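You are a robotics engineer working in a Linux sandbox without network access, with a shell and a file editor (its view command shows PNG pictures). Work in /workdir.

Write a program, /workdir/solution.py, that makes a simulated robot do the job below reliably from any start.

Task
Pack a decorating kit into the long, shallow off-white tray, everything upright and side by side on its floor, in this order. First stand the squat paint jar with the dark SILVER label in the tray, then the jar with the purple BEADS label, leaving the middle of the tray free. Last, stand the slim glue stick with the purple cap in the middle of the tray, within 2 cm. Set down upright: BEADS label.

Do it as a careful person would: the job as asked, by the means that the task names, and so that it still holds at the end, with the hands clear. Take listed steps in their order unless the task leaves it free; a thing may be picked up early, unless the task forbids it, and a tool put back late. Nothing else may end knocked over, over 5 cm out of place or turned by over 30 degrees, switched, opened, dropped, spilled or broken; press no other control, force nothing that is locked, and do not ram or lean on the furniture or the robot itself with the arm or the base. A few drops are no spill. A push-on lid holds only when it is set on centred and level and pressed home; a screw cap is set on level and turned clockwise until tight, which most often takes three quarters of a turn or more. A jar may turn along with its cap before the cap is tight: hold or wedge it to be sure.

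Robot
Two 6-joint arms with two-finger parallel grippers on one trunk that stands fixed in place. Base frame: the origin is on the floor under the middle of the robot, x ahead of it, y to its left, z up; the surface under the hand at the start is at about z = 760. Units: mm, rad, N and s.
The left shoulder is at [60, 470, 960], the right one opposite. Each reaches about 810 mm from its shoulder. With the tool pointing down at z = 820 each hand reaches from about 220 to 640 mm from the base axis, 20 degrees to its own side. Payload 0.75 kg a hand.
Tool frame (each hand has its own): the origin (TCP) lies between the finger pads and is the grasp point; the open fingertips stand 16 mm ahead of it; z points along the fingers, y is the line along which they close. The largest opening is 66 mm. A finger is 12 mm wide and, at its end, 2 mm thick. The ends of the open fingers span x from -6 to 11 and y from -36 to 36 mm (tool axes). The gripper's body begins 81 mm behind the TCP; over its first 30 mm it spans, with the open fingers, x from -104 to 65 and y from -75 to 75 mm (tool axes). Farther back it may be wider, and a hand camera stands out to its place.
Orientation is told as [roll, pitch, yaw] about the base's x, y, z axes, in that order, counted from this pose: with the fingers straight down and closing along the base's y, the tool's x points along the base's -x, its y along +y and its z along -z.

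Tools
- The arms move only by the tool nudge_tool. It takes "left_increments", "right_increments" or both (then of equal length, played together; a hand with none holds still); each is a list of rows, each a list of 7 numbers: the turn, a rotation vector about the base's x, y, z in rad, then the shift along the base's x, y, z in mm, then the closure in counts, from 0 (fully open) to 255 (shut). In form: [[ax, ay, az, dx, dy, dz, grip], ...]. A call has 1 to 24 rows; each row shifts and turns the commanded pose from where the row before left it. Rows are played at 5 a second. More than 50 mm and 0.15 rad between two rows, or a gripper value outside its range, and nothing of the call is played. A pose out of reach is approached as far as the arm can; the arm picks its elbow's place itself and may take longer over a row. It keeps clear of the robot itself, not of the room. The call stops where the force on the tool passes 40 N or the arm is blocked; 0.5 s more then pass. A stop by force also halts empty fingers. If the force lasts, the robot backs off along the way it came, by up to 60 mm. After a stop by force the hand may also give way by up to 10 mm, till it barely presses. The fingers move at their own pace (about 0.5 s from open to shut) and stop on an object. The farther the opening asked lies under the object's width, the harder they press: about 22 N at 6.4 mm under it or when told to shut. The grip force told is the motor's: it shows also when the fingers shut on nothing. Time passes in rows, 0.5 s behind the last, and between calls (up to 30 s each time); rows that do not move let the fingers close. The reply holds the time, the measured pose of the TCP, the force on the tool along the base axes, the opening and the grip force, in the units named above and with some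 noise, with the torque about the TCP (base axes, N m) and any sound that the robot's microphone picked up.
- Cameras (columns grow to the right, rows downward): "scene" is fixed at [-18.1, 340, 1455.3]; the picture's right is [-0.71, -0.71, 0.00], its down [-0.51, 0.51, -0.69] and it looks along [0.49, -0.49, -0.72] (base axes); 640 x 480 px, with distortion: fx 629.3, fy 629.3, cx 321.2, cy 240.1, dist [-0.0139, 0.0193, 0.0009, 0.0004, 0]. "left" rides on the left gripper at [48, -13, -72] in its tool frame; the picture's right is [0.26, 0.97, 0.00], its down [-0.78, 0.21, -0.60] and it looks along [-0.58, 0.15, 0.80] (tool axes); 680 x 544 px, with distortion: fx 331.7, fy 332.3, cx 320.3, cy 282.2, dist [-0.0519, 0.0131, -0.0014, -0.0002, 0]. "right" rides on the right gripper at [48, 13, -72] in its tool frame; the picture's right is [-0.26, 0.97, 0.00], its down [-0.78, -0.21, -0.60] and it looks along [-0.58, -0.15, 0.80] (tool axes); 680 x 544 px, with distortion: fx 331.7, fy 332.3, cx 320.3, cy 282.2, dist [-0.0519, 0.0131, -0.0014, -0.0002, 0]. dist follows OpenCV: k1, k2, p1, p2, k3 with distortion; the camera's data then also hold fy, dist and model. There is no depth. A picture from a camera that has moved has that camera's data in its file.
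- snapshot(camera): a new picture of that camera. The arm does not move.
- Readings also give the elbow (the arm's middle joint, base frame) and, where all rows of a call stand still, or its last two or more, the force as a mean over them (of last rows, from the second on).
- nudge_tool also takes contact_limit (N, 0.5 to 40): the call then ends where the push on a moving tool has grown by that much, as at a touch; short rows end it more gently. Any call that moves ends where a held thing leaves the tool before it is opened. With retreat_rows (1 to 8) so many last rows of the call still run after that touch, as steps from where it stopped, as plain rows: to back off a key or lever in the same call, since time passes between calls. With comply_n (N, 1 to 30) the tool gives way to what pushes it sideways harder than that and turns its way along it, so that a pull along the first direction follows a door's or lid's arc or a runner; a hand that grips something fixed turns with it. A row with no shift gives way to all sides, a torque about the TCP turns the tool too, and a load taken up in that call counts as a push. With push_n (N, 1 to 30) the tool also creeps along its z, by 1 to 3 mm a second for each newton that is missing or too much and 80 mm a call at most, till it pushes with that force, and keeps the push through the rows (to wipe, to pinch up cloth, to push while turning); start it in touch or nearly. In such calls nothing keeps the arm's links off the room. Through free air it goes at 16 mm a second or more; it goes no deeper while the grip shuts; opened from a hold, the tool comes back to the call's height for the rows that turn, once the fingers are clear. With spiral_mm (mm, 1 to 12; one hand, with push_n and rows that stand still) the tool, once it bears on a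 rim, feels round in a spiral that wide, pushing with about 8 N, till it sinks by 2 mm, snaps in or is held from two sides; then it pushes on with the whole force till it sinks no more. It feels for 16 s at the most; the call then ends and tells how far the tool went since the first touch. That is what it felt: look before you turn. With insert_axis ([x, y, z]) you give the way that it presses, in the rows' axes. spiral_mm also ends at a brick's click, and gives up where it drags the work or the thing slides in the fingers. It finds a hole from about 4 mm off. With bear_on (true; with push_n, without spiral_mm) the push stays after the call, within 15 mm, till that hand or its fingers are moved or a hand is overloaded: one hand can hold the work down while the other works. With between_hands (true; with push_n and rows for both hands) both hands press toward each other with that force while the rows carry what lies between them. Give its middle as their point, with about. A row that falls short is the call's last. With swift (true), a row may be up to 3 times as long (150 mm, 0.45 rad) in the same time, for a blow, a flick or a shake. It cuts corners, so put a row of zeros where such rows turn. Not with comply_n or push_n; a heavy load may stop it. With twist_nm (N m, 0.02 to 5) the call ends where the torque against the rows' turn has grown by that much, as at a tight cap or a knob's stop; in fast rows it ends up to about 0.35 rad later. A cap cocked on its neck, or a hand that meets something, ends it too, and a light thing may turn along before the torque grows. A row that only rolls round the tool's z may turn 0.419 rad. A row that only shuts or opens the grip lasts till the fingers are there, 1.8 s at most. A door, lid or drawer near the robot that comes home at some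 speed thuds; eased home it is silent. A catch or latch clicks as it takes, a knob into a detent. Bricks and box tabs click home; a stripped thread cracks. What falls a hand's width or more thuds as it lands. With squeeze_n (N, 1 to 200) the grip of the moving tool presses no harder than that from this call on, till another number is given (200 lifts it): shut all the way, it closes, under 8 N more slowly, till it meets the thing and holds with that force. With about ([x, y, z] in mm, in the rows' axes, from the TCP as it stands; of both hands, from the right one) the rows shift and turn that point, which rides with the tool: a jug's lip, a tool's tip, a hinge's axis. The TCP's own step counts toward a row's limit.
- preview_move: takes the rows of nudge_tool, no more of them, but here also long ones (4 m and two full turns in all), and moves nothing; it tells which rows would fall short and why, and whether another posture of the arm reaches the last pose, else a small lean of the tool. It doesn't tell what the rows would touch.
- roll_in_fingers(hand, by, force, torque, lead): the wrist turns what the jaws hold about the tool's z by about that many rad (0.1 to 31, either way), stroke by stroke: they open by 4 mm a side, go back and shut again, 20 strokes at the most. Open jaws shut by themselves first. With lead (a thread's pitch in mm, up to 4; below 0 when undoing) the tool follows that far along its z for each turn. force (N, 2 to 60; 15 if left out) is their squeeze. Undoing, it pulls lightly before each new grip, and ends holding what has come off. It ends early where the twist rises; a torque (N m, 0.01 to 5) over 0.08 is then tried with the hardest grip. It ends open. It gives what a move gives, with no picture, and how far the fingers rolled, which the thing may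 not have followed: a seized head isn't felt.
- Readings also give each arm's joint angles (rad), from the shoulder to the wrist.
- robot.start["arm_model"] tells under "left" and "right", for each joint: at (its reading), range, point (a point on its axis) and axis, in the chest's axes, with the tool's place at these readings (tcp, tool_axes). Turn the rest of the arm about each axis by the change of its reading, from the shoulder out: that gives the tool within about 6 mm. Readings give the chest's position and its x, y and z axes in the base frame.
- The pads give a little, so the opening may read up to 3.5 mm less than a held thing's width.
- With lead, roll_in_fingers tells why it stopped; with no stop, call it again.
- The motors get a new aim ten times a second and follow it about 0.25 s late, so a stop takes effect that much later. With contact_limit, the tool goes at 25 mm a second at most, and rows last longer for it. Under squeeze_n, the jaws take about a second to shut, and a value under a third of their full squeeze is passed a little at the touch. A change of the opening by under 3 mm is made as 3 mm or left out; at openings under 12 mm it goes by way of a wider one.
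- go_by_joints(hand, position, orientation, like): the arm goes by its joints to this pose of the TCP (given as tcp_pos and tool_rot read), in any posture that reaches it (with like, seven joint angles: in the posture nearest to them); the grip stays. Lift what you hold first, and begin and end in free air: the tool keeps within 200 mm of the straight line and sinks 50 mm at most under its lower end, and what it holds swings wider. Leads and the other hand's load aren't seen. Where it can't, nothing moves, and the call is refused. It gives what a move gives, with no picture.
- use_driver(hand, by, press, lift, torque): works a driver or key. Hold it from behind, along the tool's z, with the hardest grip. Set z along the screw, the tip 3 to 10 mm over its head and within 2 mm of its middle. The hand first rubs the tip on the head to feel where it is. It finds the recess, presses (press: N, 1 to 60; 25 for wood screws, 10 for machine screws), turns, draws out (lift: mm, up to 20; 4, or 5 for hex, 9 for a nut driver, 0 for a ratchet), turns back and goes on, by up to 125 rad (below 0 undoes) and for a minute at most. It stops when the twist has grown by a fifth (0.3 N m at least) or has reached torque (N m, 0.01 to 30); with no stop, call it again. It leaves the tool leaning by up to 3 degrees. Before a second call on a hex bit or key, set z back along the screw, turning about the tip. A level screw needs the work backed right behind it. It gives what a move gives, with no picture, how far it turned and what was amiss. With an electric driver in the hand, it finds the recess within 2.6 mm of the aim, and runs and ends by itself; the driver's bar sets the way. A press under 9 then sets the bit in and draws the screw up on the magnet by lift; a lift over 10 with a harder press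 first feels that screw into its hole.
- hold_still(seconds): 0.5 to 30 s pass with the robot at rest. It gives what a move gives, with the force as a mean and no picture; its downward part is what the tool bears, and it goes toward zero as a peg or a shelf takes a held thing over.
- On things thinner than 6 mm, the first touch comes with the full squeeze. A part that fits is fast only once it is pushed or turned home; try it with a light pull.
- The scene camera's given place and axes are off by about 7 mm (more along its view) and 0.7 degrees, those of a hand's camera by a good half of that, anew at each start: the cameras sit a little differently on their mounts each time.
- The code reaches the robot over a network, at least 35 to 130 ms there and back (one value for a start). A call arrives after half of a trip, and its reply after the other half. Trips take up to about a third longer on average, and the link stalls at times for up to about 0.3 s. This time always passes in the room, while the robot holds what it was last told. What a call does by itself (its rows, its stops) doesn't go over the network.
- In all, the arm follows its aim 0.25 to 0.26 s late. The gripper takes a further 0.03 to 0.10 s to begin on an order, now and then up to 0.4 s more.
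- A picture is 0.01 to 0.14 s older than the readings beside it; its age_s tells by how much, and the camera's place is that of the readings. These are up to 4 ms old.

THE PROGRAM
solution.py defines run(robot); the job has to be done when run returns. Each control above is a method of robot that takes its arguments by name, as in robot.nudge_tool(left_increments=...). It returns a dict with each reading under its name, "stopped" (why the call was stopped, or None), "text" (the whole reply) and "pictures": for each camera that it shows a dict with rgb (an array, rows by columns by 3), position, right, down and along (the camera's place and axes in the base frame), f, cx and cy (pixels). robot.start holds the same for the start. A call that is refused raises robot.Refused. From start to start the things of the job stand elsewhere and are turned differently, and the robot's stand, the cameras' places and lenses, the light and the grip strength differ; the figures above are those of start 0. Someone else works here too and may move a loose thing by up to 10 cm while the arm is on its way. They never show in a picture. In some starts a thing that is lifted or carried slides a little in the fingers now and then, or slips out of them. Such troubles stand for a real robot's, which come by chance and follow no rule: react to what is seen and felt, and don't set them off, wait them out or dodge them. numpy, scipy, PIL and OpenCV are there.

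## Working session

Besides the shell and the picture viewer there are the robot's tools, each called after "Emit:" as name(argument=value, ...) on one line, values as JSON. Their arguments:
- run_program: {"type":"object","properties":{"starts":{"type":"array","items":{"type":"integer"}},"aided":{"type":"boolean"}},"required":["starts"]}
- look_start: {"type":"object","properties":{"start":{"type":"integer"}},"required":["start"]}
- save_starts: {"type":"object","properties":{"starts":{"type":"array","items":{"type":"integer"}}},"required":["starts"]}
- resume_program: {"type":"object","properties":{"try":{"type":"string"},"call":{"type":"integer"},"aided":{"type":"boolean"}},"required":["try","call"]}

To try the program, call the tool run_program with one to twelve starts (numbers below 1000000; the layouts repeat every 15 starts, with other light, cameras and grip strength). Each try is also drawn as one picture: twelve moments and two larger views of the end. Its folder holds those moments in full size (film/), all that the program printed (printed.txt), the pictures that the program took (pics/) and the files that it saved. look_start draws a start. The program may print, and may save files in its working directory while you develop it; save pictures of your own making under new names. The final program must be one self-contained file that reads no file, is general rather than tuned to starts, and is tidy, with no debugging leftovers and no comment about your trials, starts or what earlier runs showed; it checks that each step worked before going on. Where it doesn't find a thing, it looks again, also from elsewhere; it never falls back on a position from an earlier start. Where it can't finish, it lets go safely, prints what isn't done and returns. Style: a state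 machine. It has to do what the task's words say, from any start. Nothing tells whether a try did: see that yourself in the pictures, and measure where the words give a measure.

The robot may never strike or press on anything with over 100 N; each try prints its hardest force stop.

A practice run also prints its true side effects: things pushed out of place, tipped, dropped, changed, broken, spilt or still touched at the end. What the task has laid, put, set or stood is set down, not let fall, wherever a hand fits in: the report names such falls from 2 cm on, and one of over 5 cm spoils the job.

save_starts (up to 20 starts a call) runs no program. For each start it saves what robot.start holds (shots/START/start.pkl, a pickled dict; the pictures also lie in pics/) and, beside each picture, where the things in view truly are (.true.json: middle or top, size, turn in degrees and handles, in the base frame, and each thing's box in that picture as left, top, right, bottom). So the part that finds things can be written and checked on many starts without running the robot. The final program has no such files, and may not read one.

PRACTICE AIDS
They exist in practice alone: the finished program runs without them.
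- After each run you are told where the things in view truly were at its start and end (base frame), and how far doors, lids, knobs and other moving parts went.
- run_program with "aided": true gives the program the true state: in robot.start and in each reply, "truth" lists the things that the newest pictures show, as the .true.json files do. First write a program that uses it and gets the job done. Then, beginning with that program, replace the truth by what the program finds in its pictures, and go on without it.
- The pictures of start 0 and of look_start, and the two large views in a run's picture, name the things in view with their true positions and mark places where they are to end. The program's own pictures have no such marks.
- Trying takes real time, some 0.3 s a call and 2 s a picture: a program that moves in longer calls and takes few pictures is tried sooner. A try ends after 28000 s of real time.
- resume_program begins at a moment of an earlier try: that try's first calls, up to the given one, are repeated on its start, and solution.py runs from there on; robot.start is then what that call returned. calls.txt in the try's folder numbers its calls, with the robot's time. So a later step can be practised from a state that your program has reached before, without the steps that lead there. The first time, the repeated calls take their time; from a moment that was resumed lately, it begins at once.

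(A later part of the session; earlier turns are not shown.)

View /workdir/ends023.png

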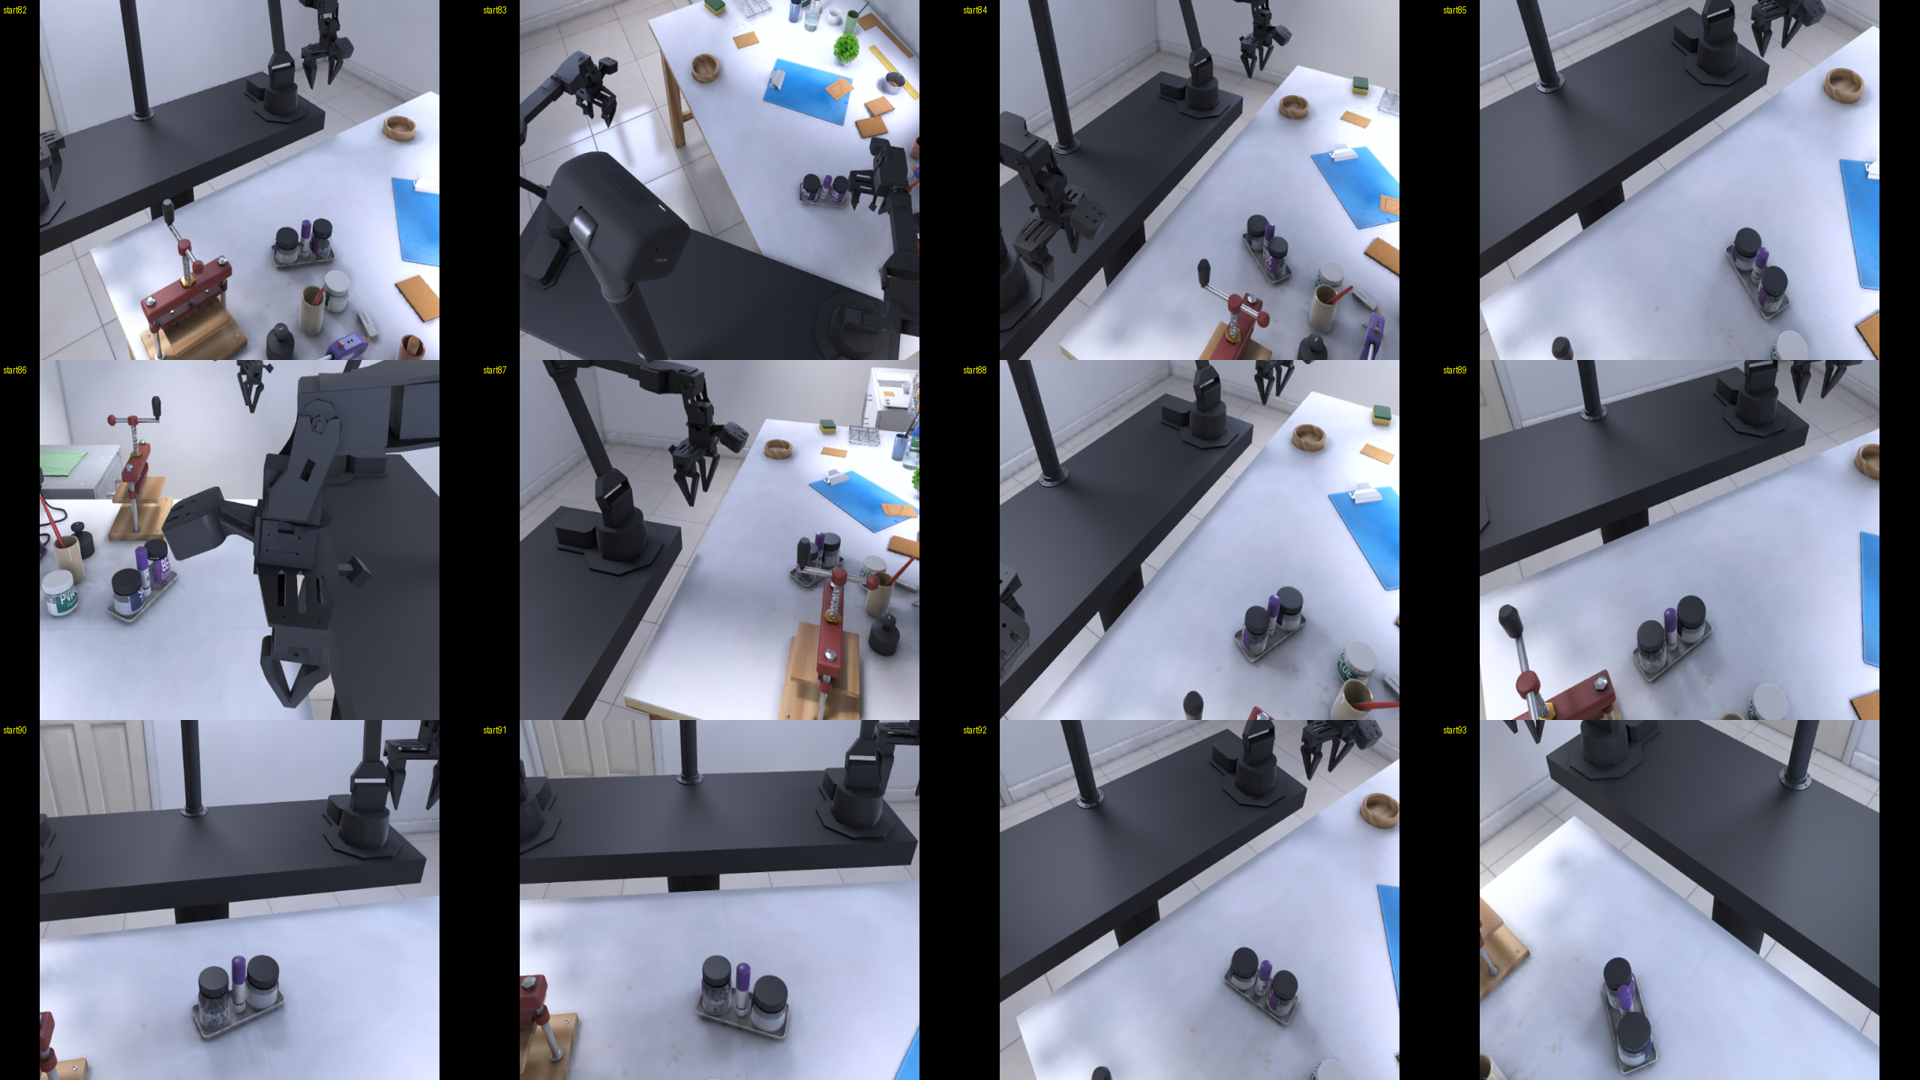

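```bash
cd /workdir && python3 - <<'EOF'
import glob,os,re
from PIL import Image, ImageDraw
for d in ['022_start78','022_start70','022_start79','022_start80','023_start87','023_start89']:
    calls=[l.split() for l in open(f'runs/{d}/calls.txt')]
    pics={int(re.match(r'(\d+)',os.path.basename(p)).group(1)):os.path.basename(p) for p in glob.glob(f'runs/{d}/pics/*.png')}
    names=sorted(os.path.basename(p) for p in glob.glob(f'runs/{d}/pics/*.png'))
    cams=[n.split('_')[1][0].upper() for n in names[3:]]
    it=iter(cams)
    print(d,''.join({'go_by_joints':'j','nudge_tool':'.'}.get(c[3]) or next(it,'?') for c in calls))
rows=[]
for d in ['022_start70','022_start79','022_start80','023_start87','023_start89']:
    rows.append(Image.open(f'runs/{d}/film.png').convert('RGB').crop((0,0,1280,600)).resize((960,450)))
M=Image.new('RGB',(1920,1350))
for k,im in enumerate(rows): M.paste(im,(960*(k%2),450*(k//2)))
M.save('long_tries.png')
EOF
```

```text
022_start78 j.j.L.L.L.L.L.SL.L.L.L.L...L..R.R.R.R.R.SR.R.RR.R...R.R.R.R.R.R.SR.RS.RS.RSRS.R...R.S
022_start70 j.j.L.L.L.L.L.SL.L.LL.L...L.L.L.L.L.L.SL...LS.LS.LSLS.L...L.L.L.L..L..L.L.L.L...L.L.SL.LS.LSLS.L...L.SS
022_start79 j.j.S.L..R..L.L.L....L.L.SL.L.L.L.L...L.L.L.L.L.L.SL..LS.LS.LSLS.L...L.L.L.L.L.L.SL.LS.LS.LSLS.L...L.S
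022_start80 j.j.L.L.L.L.L.SL.LS.LS.LSLS.L...L..R.R.R.R.R.SR.R.RR.R...R..L.L.L.L.L.SL.LS.LS.LSLS.L..LS.LSLS.L...L.S
023_start87 j.j.S.L.L.L.L.L.L.L.SL.LS.LSLS.L...L.L.L.L.L.L.SL.L.LL.L...L.L.L.L.L.L.SL.LS.LS.LSLS.L...L.SS.L.S
023_start89 j.j.S.L.L.L.L...L.L.SL..L.L.....L.L..L.L..L.L...L..R.R.R.R.R.SR.R.RR.R...R..L.L.L.L.L.SL.LS.LS.LSLS.L...L.S
```

View /workdir/long_tries.png

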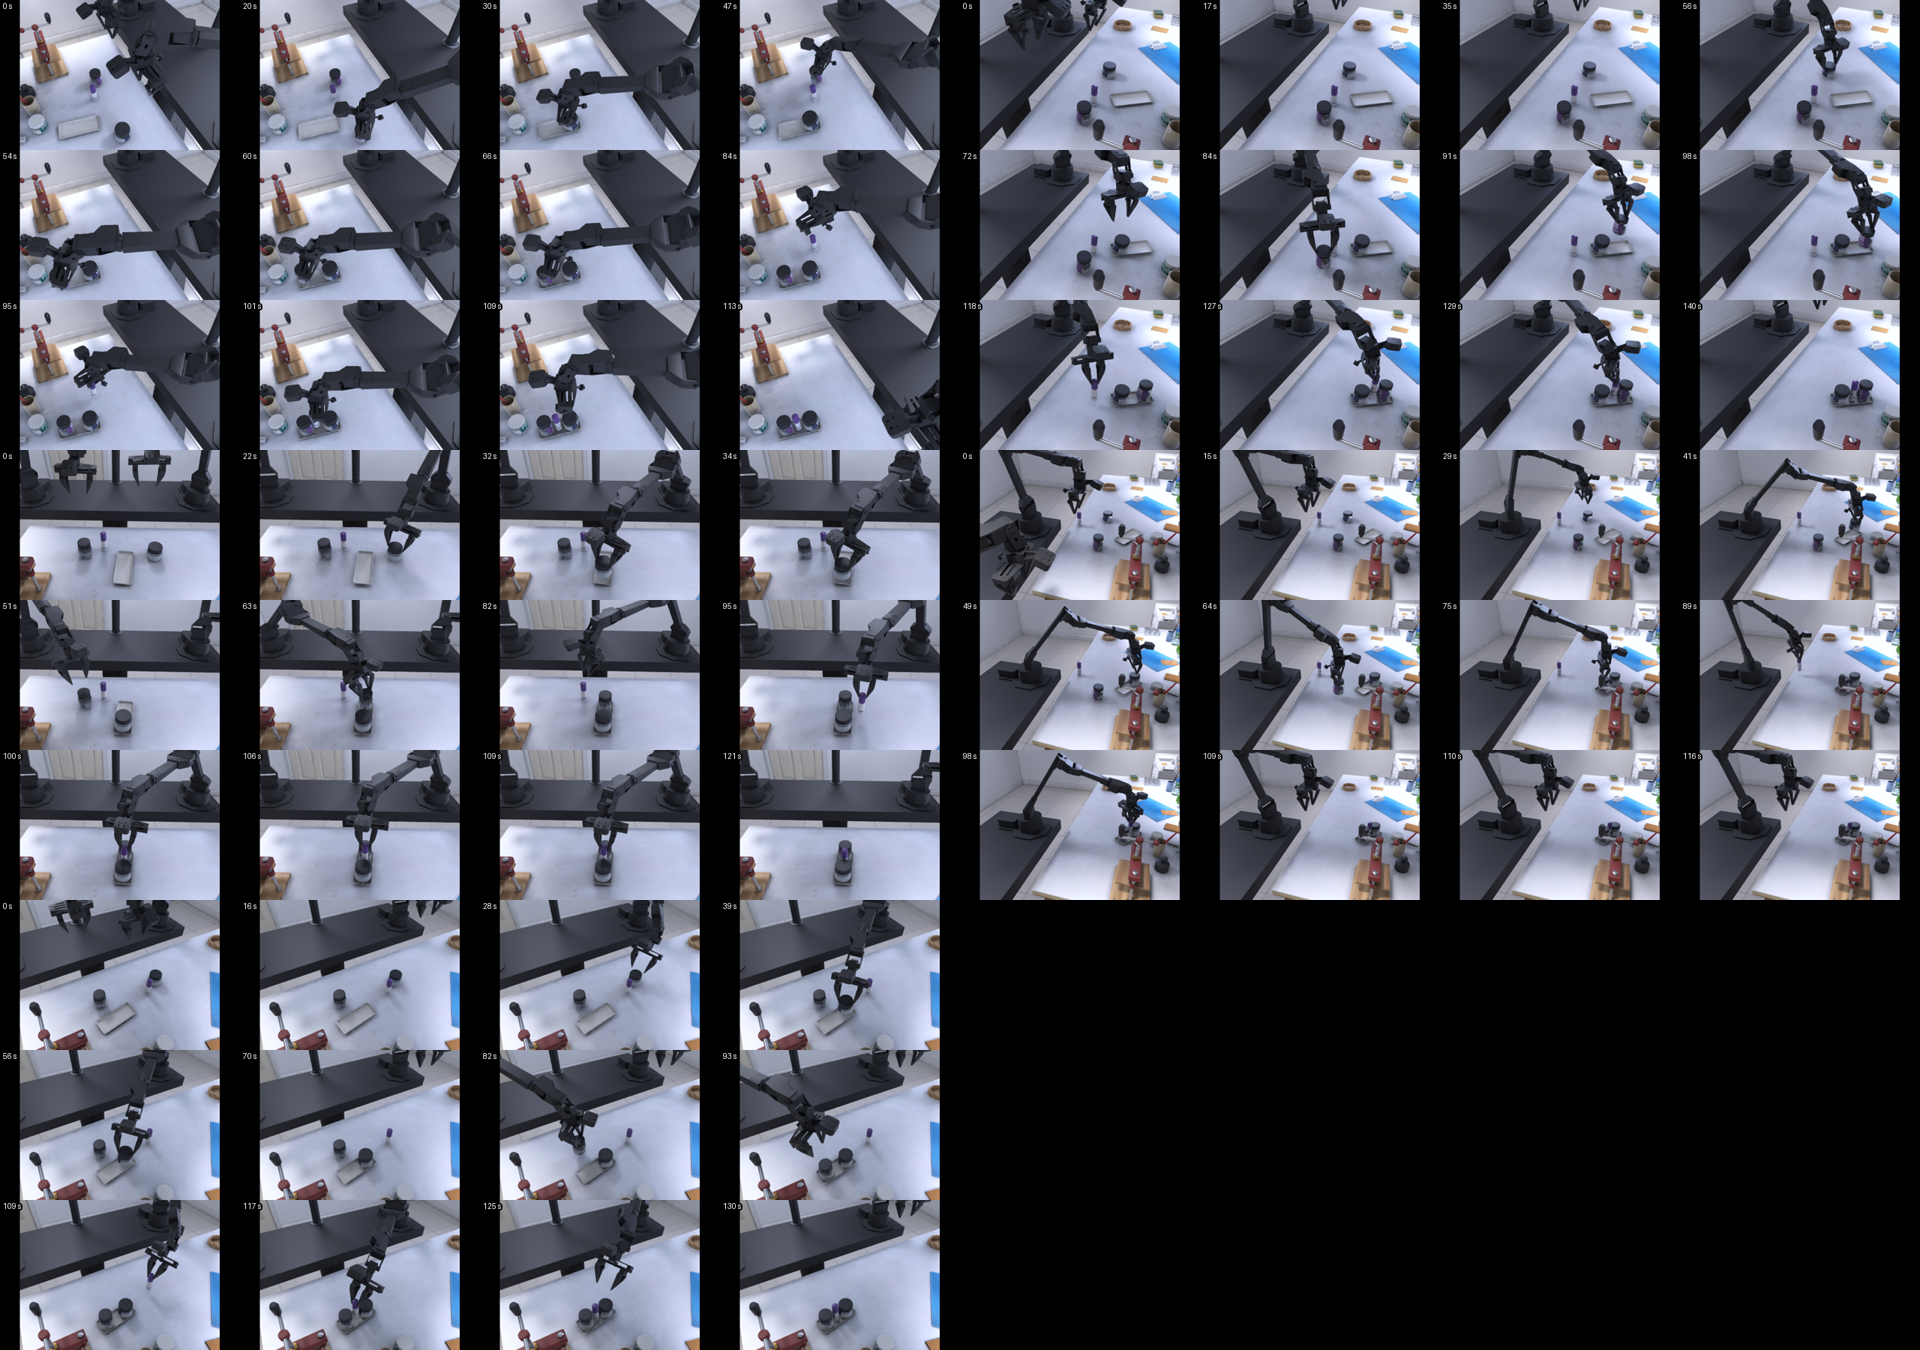

